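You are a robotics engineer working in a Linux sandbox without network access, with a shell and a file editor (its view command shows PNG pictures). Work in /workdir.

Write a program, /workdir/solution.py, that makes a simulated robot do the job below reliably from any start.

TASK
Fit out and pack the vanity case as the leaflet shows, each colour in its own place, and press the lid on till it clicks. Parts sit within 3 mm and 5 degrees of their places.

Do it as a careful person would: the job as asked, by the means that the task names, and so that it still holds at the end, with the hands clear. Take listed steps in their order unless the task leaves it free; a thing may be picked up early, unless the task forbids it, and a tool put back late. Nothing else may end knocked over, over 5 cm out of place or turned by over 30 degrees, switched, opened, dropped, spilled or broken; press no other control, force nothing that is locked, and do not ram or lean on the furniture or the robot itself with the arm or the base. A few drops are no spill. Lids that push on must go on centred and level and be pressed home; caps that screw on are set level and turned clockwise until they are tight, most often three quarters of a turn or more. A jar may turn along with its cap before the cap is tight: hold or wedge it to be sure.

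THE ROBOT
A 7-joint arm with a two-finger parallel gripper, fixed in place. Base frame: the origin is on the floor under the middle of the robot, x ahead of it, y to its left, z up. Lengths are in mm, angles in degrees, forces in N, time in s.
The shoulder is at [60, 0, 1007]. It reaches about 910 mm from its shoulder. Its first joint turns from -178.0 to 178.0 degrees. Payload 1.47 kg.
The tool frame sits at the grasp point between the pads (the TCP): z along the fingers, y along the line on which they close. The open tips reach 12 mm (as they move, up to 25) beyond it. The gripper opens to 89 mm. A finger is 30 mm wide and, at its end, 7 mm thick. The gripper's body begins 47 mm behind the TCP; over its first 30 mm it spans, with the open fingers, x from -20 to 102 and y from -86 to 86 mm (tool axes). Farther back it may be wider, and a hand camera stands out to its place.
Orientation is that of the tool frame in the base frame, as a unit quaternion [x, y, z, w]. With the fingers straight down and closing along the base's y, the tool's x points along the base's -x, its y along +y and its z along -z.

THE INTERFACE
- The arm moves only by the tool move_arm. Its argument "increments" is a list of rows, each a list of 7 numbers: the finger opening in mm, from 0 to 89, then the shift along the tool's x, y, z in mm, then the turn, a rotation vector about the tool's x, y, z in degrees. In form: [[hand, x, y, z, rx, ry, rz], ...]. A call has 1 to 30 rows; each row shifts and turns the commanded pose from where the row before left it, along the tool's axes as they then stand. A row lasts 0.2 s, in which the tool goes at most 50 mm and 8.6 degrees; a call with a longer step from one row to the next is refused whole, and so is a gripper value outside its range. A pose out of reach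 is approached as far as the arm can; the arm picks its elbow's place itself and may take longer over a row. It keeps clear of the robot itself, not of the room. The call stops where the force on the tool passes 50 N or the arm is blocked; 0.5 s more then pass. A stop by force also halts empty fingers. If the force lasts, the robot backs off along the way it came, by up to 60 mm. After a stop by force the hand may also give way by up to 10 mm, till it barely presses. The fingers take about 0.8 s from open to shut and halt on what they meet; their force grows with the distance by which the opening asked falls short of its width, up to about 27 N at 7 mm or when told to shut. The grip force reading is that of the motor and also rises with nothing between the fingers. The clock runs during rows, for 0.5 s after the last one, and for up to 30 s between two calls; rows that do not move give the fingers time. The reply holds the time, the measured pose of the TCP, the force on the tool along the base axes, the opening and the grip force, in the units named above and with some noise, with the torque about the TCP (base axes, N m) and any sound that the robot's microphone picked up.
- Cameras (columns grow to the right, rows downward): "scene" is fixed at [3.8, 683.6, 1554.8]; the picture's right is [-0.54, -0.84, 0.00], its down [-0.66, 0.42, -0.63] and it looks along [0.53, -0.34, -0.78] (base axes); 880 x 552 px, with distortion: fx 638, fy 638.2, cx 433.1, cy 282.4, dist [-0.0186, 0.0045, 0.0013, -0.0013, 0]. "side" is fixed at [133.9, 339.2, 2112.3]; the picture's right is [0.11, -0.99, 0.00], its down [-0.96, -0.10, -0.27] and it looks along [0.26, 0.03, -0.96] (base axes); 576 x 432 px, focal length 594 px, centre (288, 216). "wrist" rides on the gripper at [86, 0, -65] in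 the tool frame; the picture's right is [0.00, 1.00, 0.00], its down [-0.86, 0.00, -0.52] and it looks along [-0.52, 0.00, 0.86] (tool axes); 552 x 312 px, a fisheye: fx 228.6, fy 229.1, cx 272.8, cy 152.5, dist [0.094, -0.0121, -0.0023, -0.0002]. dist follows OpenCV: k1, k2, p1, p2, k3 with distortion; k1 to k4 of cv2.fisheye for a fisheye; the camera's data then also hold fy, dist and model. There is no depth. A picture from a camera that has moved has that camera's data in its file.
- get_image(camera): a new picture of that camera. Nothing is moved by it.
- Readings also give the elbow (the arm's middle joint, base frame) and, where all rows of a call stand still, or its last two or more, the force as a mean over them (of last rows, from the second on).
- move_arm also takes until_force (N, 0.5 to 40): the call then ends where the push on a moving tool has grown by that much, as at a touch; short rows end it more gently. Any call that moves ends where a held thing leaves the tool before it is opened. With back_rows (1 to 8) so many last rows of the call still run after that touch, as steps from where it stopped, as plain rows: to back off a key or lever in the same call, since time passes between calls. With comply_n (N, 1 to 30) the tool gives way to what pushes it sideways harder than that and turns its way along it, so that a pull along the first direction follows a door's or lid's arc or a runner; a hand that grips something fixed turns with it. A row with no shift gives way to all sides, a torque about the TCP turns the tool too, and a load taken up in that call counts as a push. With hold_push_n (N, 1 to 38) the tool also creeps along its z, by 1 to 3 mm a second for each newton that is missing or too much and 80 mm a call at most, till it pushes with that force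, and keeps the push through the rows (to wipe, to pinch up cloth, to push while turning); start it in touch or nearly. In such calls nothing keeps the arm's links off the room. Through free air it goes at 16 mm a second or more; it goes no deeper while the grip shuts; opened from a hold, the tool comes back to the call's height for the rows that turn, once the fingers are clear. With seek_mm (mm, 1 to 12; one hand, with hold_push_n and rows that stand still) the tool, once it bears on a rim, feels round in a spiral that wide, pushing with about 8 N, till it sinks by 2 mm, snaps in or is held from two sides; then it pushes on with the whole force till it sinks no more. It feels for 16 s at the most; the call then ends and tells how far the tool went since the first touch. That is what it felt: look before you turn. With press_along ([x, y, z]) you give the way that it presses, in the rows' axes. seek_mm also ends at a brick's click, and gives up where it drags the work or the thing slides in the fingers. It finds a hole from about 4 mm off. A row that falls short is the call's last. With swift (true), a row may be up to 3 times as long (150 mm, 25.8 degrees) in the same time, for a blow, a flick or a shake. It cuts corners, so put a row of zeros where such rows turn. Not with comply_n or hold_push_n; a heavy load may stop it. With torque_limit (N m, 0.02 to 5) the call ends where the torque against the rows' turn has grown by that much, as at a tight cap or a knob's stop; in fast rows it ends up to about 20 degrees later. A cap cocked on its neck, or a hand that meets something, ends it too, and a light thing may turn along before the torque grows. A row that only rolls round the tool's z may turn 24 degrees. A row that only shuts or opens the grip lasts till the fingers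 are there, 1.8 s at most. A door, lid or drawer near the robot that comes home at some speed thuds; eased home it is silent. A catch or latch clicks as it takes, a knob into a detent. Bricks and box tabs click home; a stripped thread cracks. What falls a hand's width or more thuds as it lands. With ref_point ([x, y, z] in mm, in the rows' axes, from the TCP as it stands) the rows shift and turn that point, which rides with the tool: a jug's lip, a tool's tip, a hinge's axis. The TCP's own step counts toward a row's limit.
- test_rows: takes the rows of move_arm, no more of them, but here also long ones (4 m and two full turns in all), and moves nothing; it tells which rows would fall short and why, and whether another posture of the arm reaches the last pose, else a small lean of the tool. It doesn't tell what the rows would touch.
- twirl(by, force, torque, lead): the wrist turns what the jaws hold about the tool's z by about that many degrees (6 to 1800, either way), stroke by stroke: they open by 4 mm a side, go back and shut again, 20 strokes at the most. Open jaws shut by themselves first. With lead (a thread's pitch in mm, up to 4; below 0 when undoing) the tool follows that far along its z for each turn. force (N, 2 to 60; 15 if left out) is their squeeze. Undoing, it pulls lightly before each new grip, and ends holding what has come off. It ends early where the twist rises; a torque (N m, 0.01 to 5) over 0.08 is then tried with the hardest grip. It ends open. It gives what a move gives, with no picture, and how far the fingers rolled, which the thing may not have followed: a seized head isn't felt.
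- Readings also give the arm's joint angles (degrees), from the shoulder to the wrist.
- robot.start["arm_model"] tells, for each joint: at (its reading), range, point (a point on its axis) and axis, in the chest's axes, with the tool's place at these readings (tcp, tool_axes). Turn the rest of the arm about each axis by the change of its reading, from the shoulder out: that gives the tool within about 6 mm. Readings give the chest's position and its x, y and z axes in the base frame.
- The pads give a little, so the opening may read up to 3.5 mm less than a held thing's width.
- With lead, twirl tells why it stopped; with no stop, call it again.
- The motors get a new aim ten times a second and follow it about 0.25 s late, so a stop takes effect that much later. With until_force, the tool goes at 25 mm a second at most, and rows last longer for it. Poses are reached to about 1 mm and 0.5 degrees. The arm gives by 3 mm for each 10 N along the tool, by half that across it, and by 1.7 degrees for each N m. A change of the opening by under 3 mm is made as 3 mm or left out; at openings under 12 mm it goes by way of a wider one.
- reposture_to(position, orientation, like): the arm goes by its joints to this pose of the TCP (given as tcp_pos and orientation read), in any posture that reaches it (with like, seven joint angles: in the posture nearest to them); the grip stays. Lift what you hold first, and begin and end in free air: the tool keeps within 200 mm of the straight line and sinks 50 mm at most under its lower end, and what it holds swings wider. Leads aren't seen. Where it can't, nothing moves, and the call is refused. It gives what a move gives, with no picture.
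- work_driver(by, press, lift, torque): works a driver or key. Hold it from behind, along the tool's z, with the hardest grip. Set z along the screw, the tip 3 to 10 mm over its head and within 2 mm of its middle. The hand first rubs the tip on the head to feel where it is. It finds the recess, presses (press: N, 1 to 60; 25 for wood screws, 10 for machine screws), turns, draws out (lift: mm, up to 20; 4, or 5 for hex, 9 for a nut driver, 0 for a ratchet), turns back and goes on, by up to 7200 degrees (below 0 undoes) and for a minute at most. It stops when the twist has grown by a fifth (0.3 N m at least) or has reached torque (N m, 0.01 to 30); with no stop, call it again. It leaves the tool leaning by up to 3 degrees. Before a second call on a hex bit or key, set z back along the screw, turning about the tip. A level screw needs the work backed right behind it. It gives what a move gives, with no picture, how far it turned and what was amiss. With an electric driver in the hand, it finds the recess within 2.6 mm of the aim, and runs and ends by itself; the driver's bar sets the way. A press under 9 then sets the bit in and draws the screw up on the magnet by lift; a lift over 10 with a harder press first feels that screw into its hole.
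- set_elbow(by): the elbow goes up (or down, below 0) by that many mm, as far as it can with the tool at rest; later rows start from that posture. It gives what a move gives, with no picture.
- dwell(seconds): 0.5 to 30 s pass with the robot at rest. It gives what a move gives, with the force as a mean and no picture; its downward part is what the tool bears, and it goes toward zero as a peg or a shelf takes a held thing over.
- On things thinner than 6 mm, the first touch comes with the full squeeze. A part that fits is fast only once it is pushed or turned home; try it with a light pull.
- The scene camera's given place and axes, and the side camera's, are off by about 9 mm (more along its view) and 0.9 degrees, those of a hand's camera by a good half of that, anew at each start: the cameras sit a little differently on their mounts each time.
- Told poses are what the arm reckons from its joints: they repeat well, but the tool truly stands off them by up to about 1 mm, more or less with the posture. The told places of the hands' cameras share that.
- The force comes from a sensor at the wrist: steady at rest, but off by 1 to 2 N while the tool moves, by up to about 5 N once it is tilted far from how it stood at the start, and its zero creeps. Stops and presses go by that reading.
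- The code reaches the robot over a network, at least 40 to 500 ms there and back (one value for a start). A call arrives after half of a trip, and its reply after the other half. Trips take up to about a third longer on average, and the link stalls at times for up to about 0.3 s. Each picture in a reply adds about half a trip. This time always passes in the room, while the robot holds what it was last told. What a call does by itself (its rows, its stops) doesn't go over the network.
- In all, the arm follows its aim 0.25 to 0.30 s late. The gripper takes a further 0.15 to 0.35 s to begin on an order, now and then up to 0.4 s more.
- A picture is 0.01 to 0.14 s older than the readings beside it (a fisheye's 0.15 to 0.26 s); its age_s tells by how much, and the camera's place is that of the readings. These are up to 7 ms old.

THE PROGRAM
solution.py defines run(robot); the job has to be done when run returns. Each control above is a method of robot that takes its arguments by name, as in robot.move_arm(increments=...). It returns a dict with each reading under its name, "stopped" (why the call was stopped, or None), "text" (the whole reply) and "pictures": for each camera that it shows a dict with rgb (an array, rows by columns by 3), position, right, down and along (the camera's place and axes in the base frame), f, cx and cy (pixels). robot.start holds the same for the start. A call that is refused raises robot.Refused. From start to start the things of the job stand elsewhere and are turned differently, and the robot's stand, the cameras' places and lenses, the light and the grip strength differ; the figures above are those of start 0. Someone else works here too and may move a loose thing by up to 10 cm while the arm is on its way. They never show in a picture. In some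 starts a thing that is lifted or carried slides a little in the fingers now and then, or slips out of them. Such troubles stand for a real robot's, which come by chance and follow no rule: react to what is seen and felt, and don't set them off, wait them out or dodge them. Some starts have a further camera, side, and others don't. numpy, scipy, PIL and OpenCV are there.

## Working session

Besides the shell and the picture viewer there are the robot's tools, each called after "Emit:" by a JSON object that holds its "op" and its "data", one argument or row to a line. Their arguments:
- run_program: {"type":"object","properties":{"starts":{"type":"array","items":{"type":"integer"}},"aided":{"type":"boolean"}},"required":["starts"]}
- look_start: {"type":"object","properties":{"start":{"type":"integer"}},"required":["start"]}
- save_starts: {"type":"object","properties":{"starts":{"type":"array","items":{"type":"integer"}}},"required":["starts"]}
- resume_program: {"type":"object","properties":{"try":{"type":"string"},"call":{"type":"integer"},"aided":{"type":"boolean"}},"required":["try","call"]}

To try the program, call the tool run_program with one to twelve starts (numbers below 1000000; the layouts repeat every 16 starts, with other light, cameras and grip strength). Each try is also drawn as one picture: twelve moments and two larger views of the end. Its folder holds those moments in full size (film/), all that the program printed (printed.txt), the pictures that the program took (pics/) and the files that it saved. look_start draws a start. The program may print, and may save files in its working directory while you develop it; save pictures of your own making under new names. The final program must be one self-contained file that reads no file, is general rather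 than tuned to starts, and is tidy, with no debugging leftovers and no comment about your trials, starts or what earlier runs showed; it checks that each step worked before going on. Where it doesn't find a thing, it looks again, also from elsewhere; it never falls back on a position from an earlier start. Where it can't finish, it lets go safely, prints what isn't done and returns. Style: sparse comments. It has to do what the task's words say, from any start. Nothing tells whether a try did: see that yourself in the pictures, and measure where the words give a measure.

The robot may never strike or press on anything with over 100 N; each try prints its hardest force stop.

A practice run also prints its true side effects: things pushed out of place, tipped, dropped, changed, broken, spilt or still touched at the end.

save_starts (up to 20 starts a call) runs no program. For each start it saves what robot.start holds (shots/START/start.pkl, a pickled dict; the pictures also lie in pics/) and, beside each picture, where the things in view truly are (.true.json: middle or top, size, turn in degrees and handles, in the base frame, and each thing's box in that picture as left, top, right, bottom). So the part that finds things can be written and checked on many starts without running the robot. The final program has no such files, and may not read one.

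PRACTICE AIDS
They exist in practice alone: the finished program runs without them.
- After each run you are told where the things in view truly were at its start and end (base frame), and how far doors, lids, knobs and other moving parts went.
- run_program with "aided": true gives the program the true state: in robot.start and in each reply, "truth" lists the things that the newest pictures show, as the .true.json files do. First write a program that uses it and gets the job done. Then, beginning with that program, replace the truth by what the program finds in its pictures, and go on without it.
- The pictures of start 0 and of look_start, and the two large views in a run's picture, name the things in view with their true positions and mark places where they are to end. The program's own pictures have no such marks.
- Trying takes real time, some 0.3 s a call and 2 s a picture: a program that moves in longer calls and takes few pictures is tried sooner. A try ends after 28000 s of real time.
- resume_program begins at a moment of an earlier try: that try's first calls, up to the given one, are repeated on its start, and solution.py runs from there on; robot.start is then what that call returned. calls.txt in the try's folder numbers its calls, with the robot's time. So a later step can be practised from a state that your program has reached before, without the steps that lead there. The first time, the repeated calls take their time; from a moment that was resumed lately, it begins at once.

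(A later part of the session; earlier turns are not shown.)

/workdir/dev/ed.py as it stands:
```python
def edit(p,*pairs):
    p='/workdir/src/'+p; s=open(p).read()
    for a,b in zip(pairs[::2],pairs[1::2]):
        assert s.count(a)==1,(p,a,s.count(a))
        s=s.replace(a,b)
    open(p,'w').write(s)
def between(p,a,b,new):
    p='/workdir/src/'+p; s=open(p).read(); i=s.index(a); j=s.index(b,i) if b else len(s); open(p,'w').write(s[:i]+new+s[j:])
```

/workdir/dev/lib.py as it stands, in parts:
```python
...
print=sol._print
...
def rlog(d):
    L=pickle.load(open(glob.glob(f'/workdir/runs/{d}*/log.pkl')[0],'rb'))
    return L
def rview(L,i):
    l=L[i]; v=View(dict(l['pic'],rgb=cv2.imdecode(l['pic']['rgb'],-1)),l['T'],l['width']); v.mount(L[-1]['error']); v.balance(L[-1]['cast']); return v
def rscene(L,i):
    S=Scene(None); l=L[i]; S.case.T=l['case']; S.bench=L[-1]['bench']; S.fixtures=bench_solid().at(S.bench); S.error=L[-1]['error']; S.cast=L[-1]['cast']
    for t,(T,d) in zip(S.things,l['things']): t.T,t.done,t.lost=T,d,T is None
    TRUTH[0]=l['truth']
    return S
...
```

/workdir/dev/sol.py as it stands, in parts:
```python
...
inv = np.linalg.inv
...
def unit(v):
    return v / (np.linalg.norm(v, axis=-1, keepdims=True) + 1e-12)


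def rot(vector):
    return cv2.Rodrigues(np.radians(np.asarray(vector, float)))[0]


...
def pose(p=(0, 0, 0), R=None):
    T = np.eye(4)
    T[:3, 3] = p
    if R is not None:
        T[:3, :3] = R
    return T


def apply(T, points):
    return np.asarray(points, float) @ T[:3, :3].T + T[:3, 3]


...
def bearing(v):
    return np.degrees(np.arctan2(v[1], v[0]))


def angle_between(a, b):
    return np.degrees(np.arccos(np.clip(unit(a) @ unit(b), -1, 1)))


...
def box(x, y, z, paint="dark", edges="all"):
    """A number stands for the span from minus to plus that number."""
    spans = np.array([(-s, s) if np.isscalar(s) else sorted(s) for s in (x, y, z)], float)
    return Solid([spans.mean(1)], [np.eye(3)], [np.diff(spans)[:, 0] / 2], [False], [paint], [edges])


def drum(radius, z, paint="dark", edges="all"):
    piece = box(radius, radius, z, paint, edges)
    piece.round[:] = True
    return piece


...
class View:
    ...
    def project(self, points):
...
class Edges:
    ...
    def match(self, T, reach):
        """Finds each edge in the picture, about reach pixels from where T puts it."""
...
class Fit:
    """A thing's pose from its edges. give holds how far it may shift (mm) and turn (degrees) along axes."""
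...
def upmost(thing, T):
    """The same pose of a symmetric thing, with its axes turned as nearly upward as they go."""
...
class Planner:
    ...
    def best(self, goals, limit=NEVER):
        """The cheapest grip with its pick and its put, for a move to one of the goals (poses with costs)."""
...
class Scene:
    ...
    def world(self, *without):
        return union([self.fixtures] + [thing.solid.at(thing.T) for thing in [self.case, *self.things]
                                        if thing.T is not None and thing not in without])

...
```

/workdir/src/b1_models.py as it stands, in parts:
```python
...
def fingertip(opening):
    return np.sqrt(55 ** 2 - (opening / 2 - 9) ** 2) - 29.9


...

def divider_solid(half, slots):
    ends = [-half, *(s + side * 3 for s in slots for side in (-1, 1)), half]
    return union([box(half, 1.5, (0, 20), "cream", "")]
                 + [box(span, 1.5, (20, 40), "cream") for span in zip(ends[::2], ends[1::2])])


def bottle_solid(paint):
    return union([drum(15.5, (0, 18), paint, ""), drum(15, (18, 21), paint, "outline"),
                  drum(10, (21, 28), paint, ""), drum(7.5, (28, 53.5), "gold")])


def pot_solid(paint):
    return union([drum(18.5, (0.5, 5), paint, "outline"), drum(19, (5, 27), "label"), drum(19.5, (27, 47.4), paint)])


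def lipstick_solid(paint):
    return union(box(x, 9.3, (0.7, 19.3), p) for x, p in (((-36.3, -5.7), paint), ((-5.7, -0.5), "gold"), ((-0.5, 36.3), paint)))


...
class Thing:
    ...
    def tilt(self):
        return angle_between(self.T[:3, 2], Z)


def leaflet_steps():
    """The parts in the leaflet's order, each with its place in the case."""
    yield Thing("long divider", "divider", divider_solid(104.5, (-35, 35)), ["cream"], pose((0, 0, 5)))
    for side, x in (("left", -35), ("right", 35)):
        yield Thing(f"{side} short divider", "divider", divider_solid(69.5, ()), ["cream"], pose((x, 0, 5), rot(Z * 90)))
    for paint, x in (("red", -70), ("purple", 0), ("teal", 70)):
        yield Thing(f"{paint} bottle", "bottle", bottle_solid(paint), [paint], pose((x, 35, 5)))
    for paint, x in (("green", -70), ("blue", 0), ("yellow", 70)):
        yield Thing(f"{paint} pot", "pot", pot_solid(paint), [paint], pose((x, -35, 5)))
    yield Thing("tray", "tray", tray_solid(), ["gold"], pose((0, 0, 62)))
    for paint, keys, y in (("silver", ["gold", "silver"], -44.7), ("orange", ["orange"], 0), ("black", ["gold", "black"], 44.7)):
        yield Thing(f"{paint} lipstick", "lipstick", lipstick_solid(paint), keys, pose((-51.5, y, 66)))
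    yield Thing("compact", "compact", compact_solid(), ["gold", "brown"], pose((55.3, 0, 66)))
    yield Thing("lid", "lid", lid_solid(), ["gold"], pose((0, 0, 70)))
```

View /workdir/v/a.png

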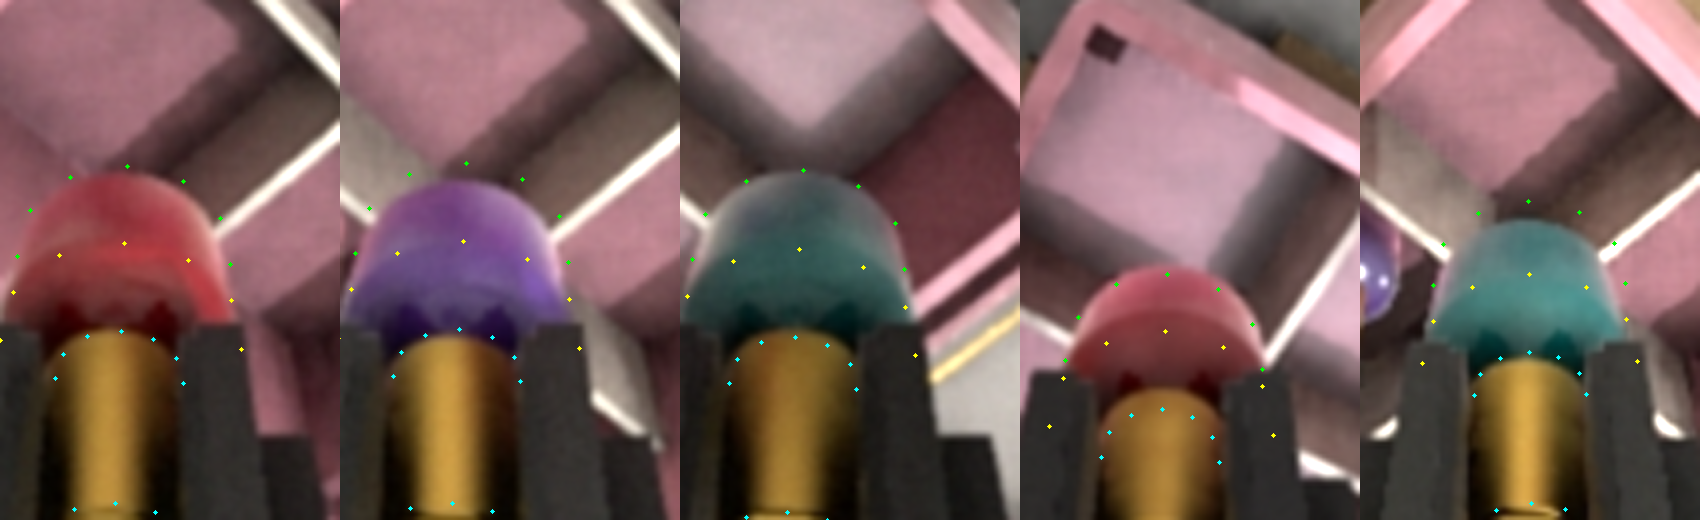

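```bash
cd /workdir/dev && export OMP_NUM_THREADS=1 && python3 - <<'E'
from ed import *
edit('b1_models.py','drum(15.5, (0, 18), paint, ""), drum(15, (18, 21), paint, "outline"),','drum(15.5, (1, 20), paint, "outline"),')
between('b1_models.py','def divider_solid','def bottle_solid','')
edit('b1_models.py','divider_solid(104.5, (-35, 35))','box(104.5, 1.5, (0, 40), "cream")','divider_solid(69.5, ())','box(69.5, 1.5, (0, 40), "cream")')
E
cat > t15.py <<'E'
from lib import *
kind=sys.argv[1]
def lines(th,f,acc,tag):
    for e in f.edges:
        e.match(f.T,2); P=apply(f.T,e.points); uv=e.view.project(P)
        off=((e.found-uv)*e.across).sum(1)
        G=((e.view.project(P+0.1*np.eye(4,3)[:,None]@f.T[:3,:3].T)-uv)*e.across).sum(2)[:3].T/0.1
        for p,t,o,g,s in zip(e.points,e.tangents,off,G,e.strength):
            acc.append((p,t,o,g,s,tag))
acc=[]
for run in sys.argv[2:]:
    L=rlog(run)
    for i,l in enumerate(L):
        if l['tag'][0]=='deliver' or 'close_views' in l['tag'] or l['tag'][0]=='move':
            S=rscene(L,i); th=next((t for t in S.things if not t.done),None)
            if th is None or th.kind!=kind: continue
            v=rview(L,i)
            if l['tag'][0]=='deliver':
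                if th.tilt()>20 and th.round or not 5<l['width']<60: continue
                if kind=='lipstick':
                    R=l['T'][:3,:3]; best=None
                    for z in (9,12,15):
                      for fl in (0,180):
                        Rr=np.column_stack([unit(np.cross(R[:,1],Z)),R[:,1],Z]); Rr[:,2]=np.cross(Rr[:,0],Rr[:,1]); Rr=Rr@rot(Z*fl)
                        T=pose(apply(l['T'],(fingertip(20)-4)*Z)-z*Rr[:,2],Rr)
                        f=Fit(th,T,[v],S.world(th),(1,.1,.3,.1,.2,.1),axes=R)
                        if best is None or f.quality>best[0].quality: best=f,T
                    f,T=best
                else:
                    fs=[]
                    for z,d in {'bottle':[(42,9)],'pot':[(39,9),(43,6)],'compact':[(10,4),(12,4),(14,4)]}[kind]:
                        T=pose(apply(l['T'],(fingertip(l['width'])-d)*Z)-z*Z)
                        fs.append((Fit(th,T,[v],S.world(th),(1,.1,.3,.1,.2,.1),axes=l['T'][:3,:3]),T))
                    f,T=max(fs,key=lambda a:a[0].quality)
                print('hand',i,round(f.quality,2),((f.T-T)[:3,3]@l['T'][:3,:3]).round(1),end=' | ')
                tag='hand'
            else:
                T=upmost(th,th.T)
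                if angle_between(T[:3,2],Z)>8: continue
                z=apply(inv(S.bench),T[:3,3])[2]; z0=min((-18,0,5,66),key=lambda a:abs(a-z))
                T=pose(T[:3,3]+(z0-z)*Z,rot(Z*bearing(T[:3,0])))
                f=Fit(th,T,[v],S.world(th),(3,3,.1,.1,.1,3),reaches=(6,4,2.5,1.5,1,1)); tag='rest'
            if f.quality>0.3: lines(th,f,acc,tag)
groups={}
for p,t,o,g,s,tag in acc:
    ax=np.abs(t).argmax()
    if kind!='lipstick':
        n=unit(p*[1,1,0]); key=(round(np.hypot(p[0],p[1]),1),'side' if ax==2 else str(round(p[2],1)),tag)
    elif ax==0: key=('y',round(abs(p[1]),1),round(p[2],1),tag); n=Y*np.sign(p[1])
    elif ax==1: key=('x',round(p[0],1),round(p[2],1),tag); n=X
    else: continue
    groups.setdefault(key,[]).append((g@n,g[2],o,s))
print()
for k,a in sorted(groups.items()):
    a=np.array(a); n=len(a); a=a[a[:,3]>.5]
    if len(a)>30:
        s=np.linalg.lstsq(np.vstack([a[:,:2],[[0,3]]]),np.append(a[:,2],0),rcond=None)[0]
        print(*k,n,len(a),'out,up',s,'only out',round((a[:,0]@a[:,2])/(a[:,0]@a[:,0]),2),'sd',round((a[:,2]-a[:,:2]@s).std(),2))
E
for k in bottle pot lipstick; do python3 t15.py $k 013_start32 013_start38 013_start41 011_start20; done
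```

```text
hand 29 0.31 [ 0.1 -0.  -0. ] | hand 33 0.23 [ 0.7 -0.   0. ] | hand 37 0.2 [-0.5 -0.  -0. ] | hand 33 0.26 [-1.5  0.  -0. ] | hand 40 0.21 [-1.2  0.  -0.1] | hand 44 0.16 [-1.2  0.  -0.1] | hand 44 0.27 [-0.7  0.  -0.1] | hand 48 0.23 [-0.4  0.  -0. ] | hand 52 0.22 [-1.2  0.   0. ] | hand 56 0.27 [-0.6 -0.  -0. ] | hand 30 0.3 [-2.4 -0.  -0.1] | hand 34 0.22 [-0.9  0.  -0.1] | hand 38 0.25 [-0.4  0.  -0.1] | hand 42 0.22 [ 0.5 -0.   0.1] | hand 46 0.25 [-0.9  0.  -0.1] | hand 47 0.54 [-1.3  0.  -0. ] | hand 51 0.25 [-2.2 -0.  -0.2] | 
7.5 28.0 rest 531 528 out,up [ 0.08 -0.44] only out 0.18 sd 0.9
7.5 53.5 rest 1174 1147 out,up [-0.08  0.33] only out -0.07 sd 0.71
7.5 side rest 738 734 out,up [ 0.04 -0.  ] only out 0.04 sd 0.7
15.5 1.0 hand 60 57 out,up [-0.81 -0.63] only out -0.62 sd 1.41
15.5 1.0 rest 826 567 out,up [-2.79 -1.87] only out -2.45 sd 1.94
15.5 20.0 rest 1119 1048 out,up [-0.66  0.63] only out -0.58 sd 0.68
15.5 side rest 218 218 out,up [-0.72 -0.  ] only out -0.72 sd 0.61
hand 41 0.46 [1.  0.1 0.2] | hand 45 0.41 [-0.6 -0.1  0.1] | hand 49 0.4 [-0.5 -0.1 -0. ] | hand 48 0.54 [ 0.1 -0.1  0.2] | hand 54 0.55 [-0.6 -0.1  0.1] | hand 58 0.5 [-1.5  0.   0. ] | hand 66 0.55 [ 0.  -0.1 -0.1] | hand 72 0.48 [-0.7 -0.1  0.2] | hand 76 0.47 [-1.5 -0.1 -0.2] | hand 90 0.61 [0.2 0.  0.1] | hand 94 0.46 [-1.1 -0.1 -0.2] | hand 100 0.39 [-0.3 -0.1  0.3] | hand 55 0.49 [0.9 0.1 0.2] | hand 61 0.57 [-0.3  0.1 -0. ] | hand 65 0.53 [0.8 0.  0. ] | 
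18.5 0.5 hand 516 507 out,up [0.31 0.23] only out 0.21 sd 0.74
18.5 0.5 rest 707 382 out,up [-0.54 -2.35] only out 0.07 sd 2.02
19.0 5.0 hand 588 583 out,up [0.38 1.67] only out -0.28 sd 0.83
19.0 5.0 rest 965 903 out,up [0.72 1.82] only out 0.33 sd 0.96
19.0 side hand 238 220 out,up [0.44 0.  ] only out 0.44 sd 1.08
19.5 27.0 hand 527 527 out,up [-0.02 -0.06] only out 0.01 sd 0.82
19.5 27.0 rest 1220 1155 out,up [-1.13 -2.45] only out -0.58 sd 1.9
19.5 47.4 hand 793 496 out,up [ 0.07 -0.23] only out -0.08 sd 1.29
19.5 47.4 rest 3544 3489 out,up [-0.   -0.08] only out -0.01 sd 0.68
19.5 side rest 483 483 out,up [ 0.26 -0.  ] only out 0.26 sd 0.57
hand 60 0.33 [ 0.5 -0.   0.1] | hand 64 0.6 [-0.1 -0.1  0.2] | hand 68 0.59 [ 0.7 -0.   0.3] | hand 72 0.66 [ 0.6 -0.1  0.1] | hand 76 0.24 [2.  0.  0.2] | hand 78 0.41 [-0.3  0.  -0.1] | hand 82 0.24 [1.2 0.  0.1] | hand 84 0.45 [-1.5  0.1 -0.1] | hand 88 0.26 [1.1 0.  0.2] | hand 90 0.41 [-0.3  0.  -0.1] | hand 66 0.49 [-0.2 -0.  -0.2] | hand 70 0.4 [-0.1  0.  -0. ] | hand 74 0.4 [ 0.1 -0.  -0.1] | hand 78 0.41 [ 0.7 -0.   0. ] | hand 85 0.43 [ 1.1 -0.   0.2] | hand 89 0.4 [ 0.5 -0.  -0. ] | hand 93 0.41 [ 0.9 -0.   0.1] | hand 97 0.42 [ 0.2 -0.   0.1] | hand 73 0.47 [-3.1  0.  -0.2] | hand 77 0.34 [ 0.5 -0.   0.1] | hand 81 0.34 [ 1.  -0.   0.2] | hand 85 0.31 [1.1 0.  0.1] | hand 89 0.34 [ 0.4 -0.   0.1] | hand 93 0.34 [ 1.2 -0.   0.1] | hand 97 0.36 [-0.7  0.  -0. ] | hand 101 0.37 [-1.7  0.  -0.2] | hand 105 0.3 [ 0.4 -0.   0.1] | 
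x -36.3 0.7 hand 108 63 out,up [-0.21  0.02] only out -0.2 sd 1.14
x -36.3 0.7 rest 42 32 out,up [2.41 0.12] only out 2.44 sd 2.04
x -36.3 19.3 hand 288 129 out,up [ 0.07 -0.27] only out 0.14 sd 1.37
x -36.3 19.3 rest 695 663 out,up [0.18 0.54] only out 0.01 sd 0.44
x -5.7 19.3 hand 442 442 out,up [-0.02  0.02] only out -0.02 sd 0.77
x -5.7 19.3 rest 1390 1284 out,up [-0.44 -0.8 ] only out -0.27 sd 0.73
x -0.5 19.3 hand 446 438 out,up [0.54 0.01] only out 0.54 sd 1.03
x -0.5 19.3 rest 1390 1278 out,up [0.11 0.35] only out 0.04 sd 0.46
x 36.3 0.7 hand 180 46 out,up [-0.34 -0.01] only out -0.33 sd 0.85
x 36.3 0.7 rest 287 129 out,up [-2.56 -3.38] only out -1.99 sd 2.36
x 36.3 19.3 hand 285 217 out,up [-0.25  0.2 ] only out -0.35 sd 1.12
x 36.3 19.3 rest 695 651 out,up [ 0.16 -0.39] only out 0.18 sd 1.19
y 9.3 0.7 hand 40 32 out,up [-0.01  0.06] only out -0.01 sd 2.28
y 9.3 0.7 rest 650 127 out,up [0.09 0.71] only out 0.01 sd 1.47
y 9.3 19.3 hand 466 395 out,up [ 0.46 -0.98] only out 0.34 sd 1.63
y 9.3 19.3 rest 5436 5205 out,up [ 0.28 -0.14] only out 0.27 sd 0.98
```

```bash
cd /workdir/dev && export OMP_NUM_THREADS=1 && python3 - <<'E'
from ed import *
edit('b1_models.py','drum(15.5, (1, 20), paint, "outline"),','drum(14.8, (1.5, 20.5), paint, "outline"),','drum(10, (21, 28), paint, ""), drum(7.5, (28, 53.5), "gold")','drum(10, (20.5, 27.5), paint, ""), drum(7.5, (27.5, 53.8), "gold")',
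 'drum(18.5, (0.5, 5), paint, "outline"), drum(19, (5, 27), "label"), drum(19.5, (27, 47.4), paint)','drum(18.8, (0.6, 6.5), paint, "outline"), drum(19.4, (6.5, 27), "label"), drum(19.5, (27, 47.4), paint)',
 'box(x, 9.3, (0.7, 19.3), p) for x, p in (((-36.3, -5.7), paint), ((-5.7, -0.5), "gold"), ((-0.5, 36.3), paint))','box(x, 9.6, (0.6, 19.4), p) for x, p in (((-36.3, -5.8), paint), ((-5.8, -0.3), "gold"), ((-0.3, 36.3), paint))')
E
for k in bottle pot; do python3 t15.py $k 013_start32 013_start38 013_start41 011_start20; done
```

```text
hand 29 0.38 [ 0.3 -0.   0. ] | hand 33 0.26 [ 0.5 -0.   0. ] | hand 37 0.29 [-0.4 -0.  -0. ] | hand 33 0.39 [-0.4  0.   0. ] | hand 40 0.35 [-0.9  0.  -0.1] | hand 44 0.27 [-1.3  0.  -0. ] | hand 44 0.37 [0.7 0.  0.1] | hand 48 0.33 [-1.1  0.  -0. ] | hand 52 0.34 [-0.4  0.  -0. ] | hand 56 0.35 [-0.2  0.  -0. ] | hand 30 0.35 [-1.5 -0.  -0.1] | hand 34 0.21 [-1.4  0.  -0.1] | hand 38 0.21 [-1.  -0.  -0.1] | hand 42 0.32 [0.6 0.  0.1] | hand 46 0.28 [-0.7  0.  -0. ] | hand 47 0.55 [-0.1  0.   0. ] | hand 51 0.32 [-1.3 -0.  -0.1] | 
7.5 27.5 hand 128 121 out,up [ 0.07 -1.17] only out 0.78 sd 1.33
7.5 27.5 rest 533 531 out,up [ 0.02 -0.19] only out 0.06 sd 0.92
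7.5 53.8 hand 178 168 out,up [-0.56  0.13] only out -0.57 sd 1.5
7.5 53.8 rest 1177 1149 out,up [-0.1   0.14] only out -0.09 sd 0.69
7.5 side rest 750 746 out,up [ 0.03 -0.  ] only out 0.03 sd 0.74
14.8 1.5 hand 345 322 out,up [-1.04 -0.94] only out -0.74 sd 1.47
14.8 1.5 rest 803 643 out,up [-2.56 -2.02] only out -2.18 sd 1.73
14.8 20.5 rest 1048 981 out,up [-0.01  0.24] only out 0.02 sd 0.63
14.8 side hand 143 139 out,up [-0.75  0.  ] only out -0.75 sd 1.39
14.8 side rest 229 229 out,up [-0. -0.] only out -0.0 sd 0.54
hand 41 0.55 [0.9 0.1 0.2] | hand 45 0.45 [-0.5 -0.1  0.1] | hand 49 0.46 [-0.5 -0.1 -0.1] | hand 48 0.58 [ 0.1 -0.1  0.2] | hand 54 0.6 [-0.6 -0.1  0.1] | hand 58 0.58 [-1.6  0.   0.1] | hand 66 0.68 [-0.  -0.2 -0. ] | hand 72 0.57 [-0.7 -0.2  0.2] | hand 76 0.58 [-1.7 -0.2 -0.2] | hand 90 0.73 [0.4 0.1 0. ] | hand 94 0.58 [-1.  -0.1 -0.3] | hand 100 0.46 [-0.2 -0.1  0.2] | hand 55 0.57 [1.  0.1 0.3] | hand 61 0.61 [-0.2  0.1 -0.1] | hand 65 0.68 [0.7 0.1 0.1] | 
18.8 0.6 hand 522 515 out,up [0.15 0.42] only out -0.02 sd 0.75
18.8 0.6 rest 622 354 out,up [-0.65 -2.4 ] only out -0.01 sd 1.99
19.4 27.0 hand 526 525 out,up [ 0.04 -0.07] only out 0.08 sd 0.78
19.4 27.0 rest 1172 1145 out,up [-1.49 -2.91] only out -0.82 sd 1.94
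19.4 6.5 hand 604 589 out,up [0.06 0.4 ] only out -0.1 sd 0.77
19.4 6.5 rest 1015 964 out,up [0.53 1.11] only out 0.29 sd 0.95
19.4 side hand 238 227 out,up [0.07 0.  ] only out 0.07 sd 0.94
19.5 27.0 hand 527 526 out,up [-0.02 -0.03] only out -0.01 sd 0.79
19.5 27.0 rest 1224 1177 out,up [-1.28 -2.56] only out -0.71 sd 1.95
19.5 47.4 hand 793 499 out,up [ 0.08 -0.22] only out -0.06 sd 1.31
19.5 47.4 rest 3544 3489 out,up [ 0.01 -0.08] only out -0.0 sd 0.7
19.5 side rest 486 486 out,up [ 0.27 -0.  ] only out 0.27 sd 0.55
```

```bash
cd /workdir/dev && export OMP_NUM_THREADS=1 && python3 - <<'E'
from ed import *
edit('b1_models.py','drum(14.8, (1.5, 20.5), paint, "outline"),','drum(13.7, (1, 10), paint, "outline"), drum(14.8, (10, 20.5), paint, "outline"),\n                 ','drum(10, (20.5, 27.5), paint, ""), drum(7.5, (27.5, 53.8), "gold")','drum(10, (20.5, 27), paint, ""), drum(7.5, (27, 53.5), "gold")')
E
for k in bottle; do python3 t15.py $k 013_start32 013_start38 013_start41 011_start20; done; grep -n -A3 "def bottle_solid" ../src/b1_models.py
```

```text
hand 29 0.45 [ 0.2  0.  -0. ] | hand 33 0.29 [-0. -0.  0.] | hand 37 0.37 [ 0.1 -0.  -0. ] | hand 33 0.44 [-0.5 -0.  -0.1] | hand 40 0.42 [-0.9 -0.  -0.1] | hand 44 0.49 [-0.8 -0.   0. ] | hand 44 0.29 [ 0.5 -0.   0. ] | hand 48 0.36 [-0.7 -0.  -0.1] | hand 52 0.34 [-0.4 -0.  -0.1] | hand 56 0.42 [0.9 0.  0.1] | hand 30 0.54 [-0.5  0.   0. ] | hand 34 0.33 [-1.7  0.  -0.1] | hand 38 0.39 [-1.3  0.  -0. ] | hand 42 0.41 [ 1.9 -0.   0.2] | hand 46 0.31 [-0.1  0.   0. ] | hand 47 0.42 [ 0.7 -0.   0. ] | hand 51 0.43 [-1.2 -0.  -0.1] | 
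7.5 27.0 hand 170 157 out,up [ 0.23 -0.14] only out 0.31 sd 0.95
7.5 27.0 rest 531 529 out,up [ 0.02 -0.12] only out 0.05 sd 0.93
7.5 53.5 hand 236 216 out,up [-0.52  0.54] only out -0.53 sd 1.42
7.5 53.5 rest 1174 1147 out,up [-0.08  0.12] only out -0.08 sd 0.68
7.5 side rest 753 748 out,up [ 0.06 -0.  ] only out 0.06 sd 0.74
13.7 1.0 hand 390 363 out,up [-0.32 -0.11] only out -0.28 sd 1.32
13.7 1.0 rest 346 257 out,up [-2.23 -2.01] only out -1.71 sd 2.06
14.8 10.0 hand 136 135 out,up [-0.71 -0.72] only out -0.6 sd 1.54
14.8 10.0 rest 535 535 out,up [-0.88  0.36] only out -0.93 sd 0.75
14.8 20.5 rest 1070 1000 out,up [ 0.04 -0.15] only out 0.02 sd 0.63
14.8 side rest 221 221 out,up [0.04 0.  ] only out 0.04 sd 0.5
62:def bottle_solid(paint):
63-    return union([drum(13.7, (1, 10), paint, "outline"), drum(14.8, (10, 20.5), paint, "outline"),
64-                 
65-                  drum(10, (20.5, 27), paint, ""), drum(7.5, (27, 53.5), "gold")])
```

```bash
cd /workdir && grep -E " p(6[12]) " runs/013_start38/notes.txt | grep -v plan | cut -c1-190; grep -E " p(5[2-6]) " runs/013_start32/notes.txt | grep -v plan | cut -c1-190; grep -E " p(3[6-9]) " runs/013_start38/notes.txt | grep -v plan | cut -c1-190; grep -E "tray|caught" runs/011_start20/notes.txt | cut -c1-190;  grep -E " p(7[89]|80) " runs/013_start41/notes.txt | cut -c1-190
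```

```text
 614.9 p61  recheck tray 1.55 0.83 515 0.40 err [-0.1  1.3 -0.6] yaw 0 tilt 0
 622.0 p61  take tray width 8.00 miss [ 0.37 -0.05  0.71] [0.08 0.14 0.08] force [-0.5  0.5  0.8]
 631.5 p62  hold tray 1.31 1.31 0.66 448 [-0.03  0.2   0.35] [-0.07  0.13 -0.08] width 8.00 8.00 nominal err [-0.9  1.3  0.1] yaw 0 tilt 0
 631.5 p62  case 0.79 44 [ 0.65  0.72 -0.07] [ 0.05  0.03 -0.06]
 642.7 p62  feel -1 stopped in row 12: the force o height 5.89 force [-0.9 -0.3 -0.6] [ 0.   -0.06 -0.04]
 645.1 p62  caught at 28.18 -13.03 1
 654.2 p62  feel -1 stopped in row 18: the force o height 0.19 force [-0.7 -0.5  1.3] [-0.02  0.   -0.12]
 624.6 p52  recheck tray 1.52 0.82 498 1.16 err [-0.6  1.7  1.2] yaw 0 tilt 0
 632.5 p52  take tray width 0.00 miss [ 0.58 -0.01 -0.68] [0.12 0.03 0.09] force [ 0.  -0.3  0.5]
 634.3 p52  PRINT tray: the fingers did not close on it
 646.4 p54  locate tray [ 0.23  1.48 -0.03 -0.15] err [-0.8  0.8  1.1] yaw 0 tilt 0
 651.5 p55  recheck tray 1.51 0.81 513 0.60 err [-1.1  1.1  1. ] yaw 0 tilt 0
 659.1 p55  take tray width 8.00 miss [-0.02  0.   -0.05] [0.1  0.1  0.11] force [-0.5 -1.   0.4]
 669.0 p56  hold tray 1.34 1.34 0.67 450 [-0.47 -0.09  0.59] [ 0.03 -0.   -0.07] width 8.00 8.00 nominal err [-0.5  2.2  1.6] yaw 0 tilt 0
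 669.0 p56  case 0.81 41 [-0.7   0.63 -0.11] [ 0.03 -0.03 -0.04]
 680.4 p56  feel -1 None height 0.12 force [ 0.2 -0.2  0. ] [ 0.07  0.08 -0.01]
 317.1 p36  recheck purple bottle 1.25 0.70 94 0.35 err [ 0.4  0.6 -0.6] yaw -5 tilt 0
 324.0 p36  take purple bottle width 0.00 miss [-0.66  0.16 -1.  ] [-0.15  0.17 -0.01] force [-0.3  0.4  0.5]
 325.8 p36  PRINT purple bottle: the fingers did not close on it
 336.9 p38  locate purple bottle [0.01 1.34] err [ 0.5  0.9 -1.6] yaw 164 tilt 0
 341.1 p39  recheck purple bottle 1.24 0.69 91 0.39 err [ 0.4  0.5 -1.6] yaw 164 tilt 0
 348.1 p39  take purple bottle width 16.30 miss [-0.12 -0.44  0.21] [ 0.1  -0.05 -0.16] force [-0.4  0.1  0.3]
  49.1 p10  locate tray [ 1.46  1.46 -0.17] err [ 1.5 -0.  -0.6] yaw -0 tilt 0
 840.0 p67  plan tray 0.00 (0.00 0.00 0.00 26 17)
 845.2 p68  recheck tray 1.47 0.77 513 0.42 err [ 1.4  0.  -0.5] yaw 0 tilt 0
 852.5 p68  take tray width 8.10 miss [-0.17 -0.43 -0.09] [ 0.05 -0.19 -0.17] force [1.6 0.9 0.4]
 887.2 p71  inspect tray 0.81 1026 [ 0.8  -0.49 -0.65] [1.13 0.14] err [ 1.8  0.7 -0.3] yaw -0 tilt 0
 887.2 p71  PRINT tray: in place
 907.7 p78  case 0.72 325 [ 0.26 -0.5  -0.33] [-0.03 -0.   -0.3 ]
 907.7 p78  inspect yellow pot 0.52 0.58 1.97 241 [-2.6  -1.51  0.07] [3.01 0.  ] err [-0.4  0.4 -0.1] yaw 67 tilt 0
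 907.7 p78  plan yellow pot 16 None
 907.7 p78  plan yellow pot inf None
 907.7 p78  PRINT yellow pot: there is no way to grip it
 919.2 p80  locate yellow pot [1.22] err [-0.1  0.7  0.9] yaw 69 tilt 0
 919.2 p80  plan yellow pot 16 None
 919.2 p80  plan yellow pot inf None
 919.2 p80  PRINT yellow pot: there is no way to grip it
```

```bash
cd /workdir && grep -il -E "snap|click" runs/*/printed.txt runs/*/notes.txt 2>/dev/null; grep -i -B12 -A6 -E "snap" runs/007_start5/printed.txt | cut -c1-260 | tail -40; grep -h REPLY runs/*/notes.txt | cut -c1-150
```

```text
runs/007_start5/printed.txt
tcp_pos: [527.9, 244.4, 908.8]
orientation: [0.924, -0.383, 0.001, 0.002]
contact_force: [-3.6, -0.3, 5.2]
mean force: [-3.7, -0.39, 5.14]
moment: [-0.06, -0.04, -0.02]
grip_width: 12.0
grip_force: 25.7
joint angles: [85.2, 30.6, -67.1, 107.3, 31.3, 63.5, 51.0]
elbow: [121.8, 162.1, 1249.0]
joints allow a turn about the tool's z of: [140.0, -240.0]
chest position: [-0.2, -0.1, 1006.9]
chest axes: [[1.0, 0.0, 0.0002], [0.0, 1.0, 0.0001], [-0.0002, -0.0001, 1.0]]
grip t 495.4 at [ -0.2  -0.6 151.2] err [-0.2 -0.6  3.2] [-0.26 -0.02  0.08] F [-0.4  0.1  0.3] M [-0.02 -0.04  0.  ] g 30.0 0.1 [ 85  30 -67 107  31  64  51] {'heard': 'snap'}
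   TRUE vanity case lid [  0.1  -0.7 106.2] 0.0 0 [829.0, 899.0]
go t 497.6 at [  0.4   0.2 210.1] err [0.4 0.2 0.1] [-0.26 -0.02  0.08] F [-0.5  0.4  0.1] M [-0.06 -0.06  0.  ] g 30.0 0.0 [ 87  26 -70 102  26  71  54] 
   TRUE vanity case lid [  0.1  -0.7 106.2] 0.0 0 [829.0, 899.0]
go t 502.2 at [  0.2 -99.9 220.4] err [0.2 0.1 0.4] [-0.41  0.08  0.03] F [-0.2 -0.1  0.4] M [-0.01 -0.04  0.  ] g 30.0 0.1 [ 98 -20 -67 122 -20  68  -5] 
  80.6 p13  REPLY None None 0.00 [174.7 237.  887.7] True
 130.8 p15  REPLY stopped in row 7: the held thing left the tool; the commanded pose is now the measured one None 0.00 [636.  278.8 841.7] False
 668.4 p60  REPLY stopped in row 5: the held thing left the tool; the commanded pose is now the measured one None 13.90 [295.6 376.5 813.4] False
```

```bash
cd /workdir && grep -E "^(go|grip|feel|press|touch|lid|   TRUE vanity case lid|[a-z]+ t )" runs/007_start5/printed.txt | tail -16 | cut -c1-250; grep -n -i -B8 -A10 "lid" runs/007_start5/solution.py | tail -40 | cut -c1-200; grep -n -i "heard\|snap" runs/007_start5/printed.txt | cut -c1-200
```

```text
go t 479.1 at [308.1  21.3  94.2] err [-1.1  0.1 -0.8] [-0.11  0.04  0.02] F [-0.1  0.  -2.5] M [-0.01 -0.01  0.  ] g 12.0 26.2 [ 23  67 -51  46  46  82  26] 
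go t 480.9 at [307.9  20.3 169.4] err [ -1.2  -0.9 -20.6] [0.04 0.11 0.02] F [-0.6 -0.1 -2.2] M [ 0.01 -0.08  0.  ] g 12.0 25.5 [ 12  68 -48  24  44  96  32] {'out of reach, approached as far as the arm can': 'row 4 (row 4: the arm is stretched; shor
go t 484.9 at [ -0.6   0.2 189.4] err [-0.6  0.2 -0.6] [ 0.02 -0.26  0.08] F [-0.4 -0.3 -2.1] M [ 0.04 -0.05  0.  ] g 12.0 26.2 [ 88  28 -71 104  29  68  53] 
   TRUE vanity case lid [  0.1   0.7 145.2] 0.0 0 [867.0, 938.0]
go t 488.1 at [  0.5   0.6 159.9] err [ 0.5  0.6 18.9] [ 0.06 -0.15 -0.03] F [-0.7 -0.1 -1.9] M [ 0.01 -0.1   0.01] g 12.0 26.1 [ 86  30 -68 107  31  64  51] {'stopped in row 4': 'the force on the tool changed by as much as was as'}
dwell t 489.6 at [ -0.6   0.7 160. ] err [-0.6  0.7 19. ] [ 0.02 -0.26  0.08] F [-0.4  0.1 -1.9] M [-0.02 -0.05  0.01] g 12.0 25.9 [ 86  30 -68 107  31  64  51] 
   TRUE vanity case lid [  0.1   0.7 115.2] 0.0 0 [838.0, 908.0]
go t 493.0 at [ -0.2  -0.5 151. ] err [-0.2 -0.5  3. ] [-0.26 -0.02 -0.03] F [-2.3 -2.8  5.2] M [-0.01 -0.07 -0.02] g 12.0 25.7 [ 85  31 -67 107  31  64  51] 
   TRUE vanity case lid [  0.1  -0.7 106.2] 0.0 0 [829.0, 899.0]
grip_width: 12.0
grip_force: 25.7
grip t 495.4 at [ -0.2  -0.6 151.2] err [-0.2 -0.6  3.2] [-0.26 -0.02  0.08] F [-0.4  0.1  0.3] M [-0.02 -0.04  0.  ] g 30.0 0.1 [ 85  30 -67 107  31  64  51] {'heard': 'snap'}
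   TRUE vanity case lid [  0.1  -0.7 106.2] 0.0 0 [829.0, 899.0]
go t 497.6 at [  0.4   0.2 210.1] err [0.4 0.2 0.1] [-0.26 -0.02  0.08] F [-0.5  0.4  0.1] M [-0.06 -0.06  0.  ] g 30.0 0.0 [ 87  26 -70 102  26  71  54] 
   TRUE vanity case lid [  0.1  -0.7 106.2] 0.0 0 [829.0, 899.0]
go t 502.2 at [  0.2 -99.9 220.4] err [0.2 0.1 0.4] [-0.41  0.08  0.03] F [-0.2 -0.1  0.4] M [-0.01 -0.04  0.  ] g 30.0 0.1 [ 98 -20 -67 122 -20  68  -5] 
70-            a.at(p[0],p[1],H-20,y0); a.at(p[0],p[1],z0,y0,until_force=6)
71-            a.grip(0); a.at(p[0],p[1],z0+15,y0,step=8)
72-            if not a.hit: a.at(p[0],p[1],H,y0,step=25); a.pic()
73-            if a.r['grip_width']>1 and not a.hit: break
74-            a.at(p[0],p[1],H,y0,g=g0)
75-        a.at(goal[0],goal[1],H,goal[2]); a.pic(); a.truth(name)
76-        a.at(goal[0],goal[1],z1-4,goal[2],until_force=f,step=10); a.truth(name); a.pic()
77-        z=a.loc(a.r['tcp_pos'])[2]
78:        if name=='lid':
79-            a.at(goal[0],goal[1],z-12,goal[2],until_force=30,step=2); a.truth(name); print(a.r['text'])
80-        a.grip(g1,2); a.truth(name)
81-        a.at(goal[0],goal[1],H+20,goal[2],step=20); a.truth(name); a.pic()
82-    move('long',None,0,47,14,(0,0,0),52,12)
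83-    move('short',(-78,-160),0,52,14,(-35,0,90),57,12)
84-    move('short',(78,-160),0,52,14,(35,0,90),57,12)
85-    move('red',None,90,63,30,(-70,35,90),68,26)
86-    move('purple mini',None,90,63,30,(0,35,90),68,26)
87-    move('teal',None,90,63,30,(70,35,90),68,26)
88-    move('green',None,180,58,54,(-70,-35,90),63,48)
89-    move('blue',None,180,58,54,(0,-35,90),63,48)
90-    move('yellow',None,180,58,54,(70,-35,180),63,48)
91-    move('tray',None,90,43,26,(0,0,90),100,20,H=140)
92-    move('orange',None,0,30,40,(-52,0,0),90,28,H=140,rel=True)
93-    move('silver',None,0,30,40,(-52,-44,0),90,28,H=140,rel=True)
94-    move('compact',None,90,30,72,(55,0,90),90,64,H=140)
95:    move('lid',None,0,80,30,(0,0,0),145,30,H=190,rel=True)
96-    a.at(0,-100,220,90); a.pic(); a.pic('scene')
60:grip t 114.1 at [35.1  0.8 69.8] err [-0.1  0.1  0.5] [0. 0. 0.] F [-0.6  0.1  1.8] M [-0.03 -0.01  0.  ] g 12.0 0.0 [ 63  30 -43 110  27  50 -39] {'heard': 'thud, thud'}
271:grip t 495.4 at [ -0.2  -0.6 151.2] err [-0.2 -0.6  3.2] [-0.26 -0.02  0.08] F [-0.4  0.1  0.3] M [-0.02 -0.04  0.  ] g 30.0 0.1 [ 85  30 -67 107  31  64  51] {'heard': 'snap'}
```

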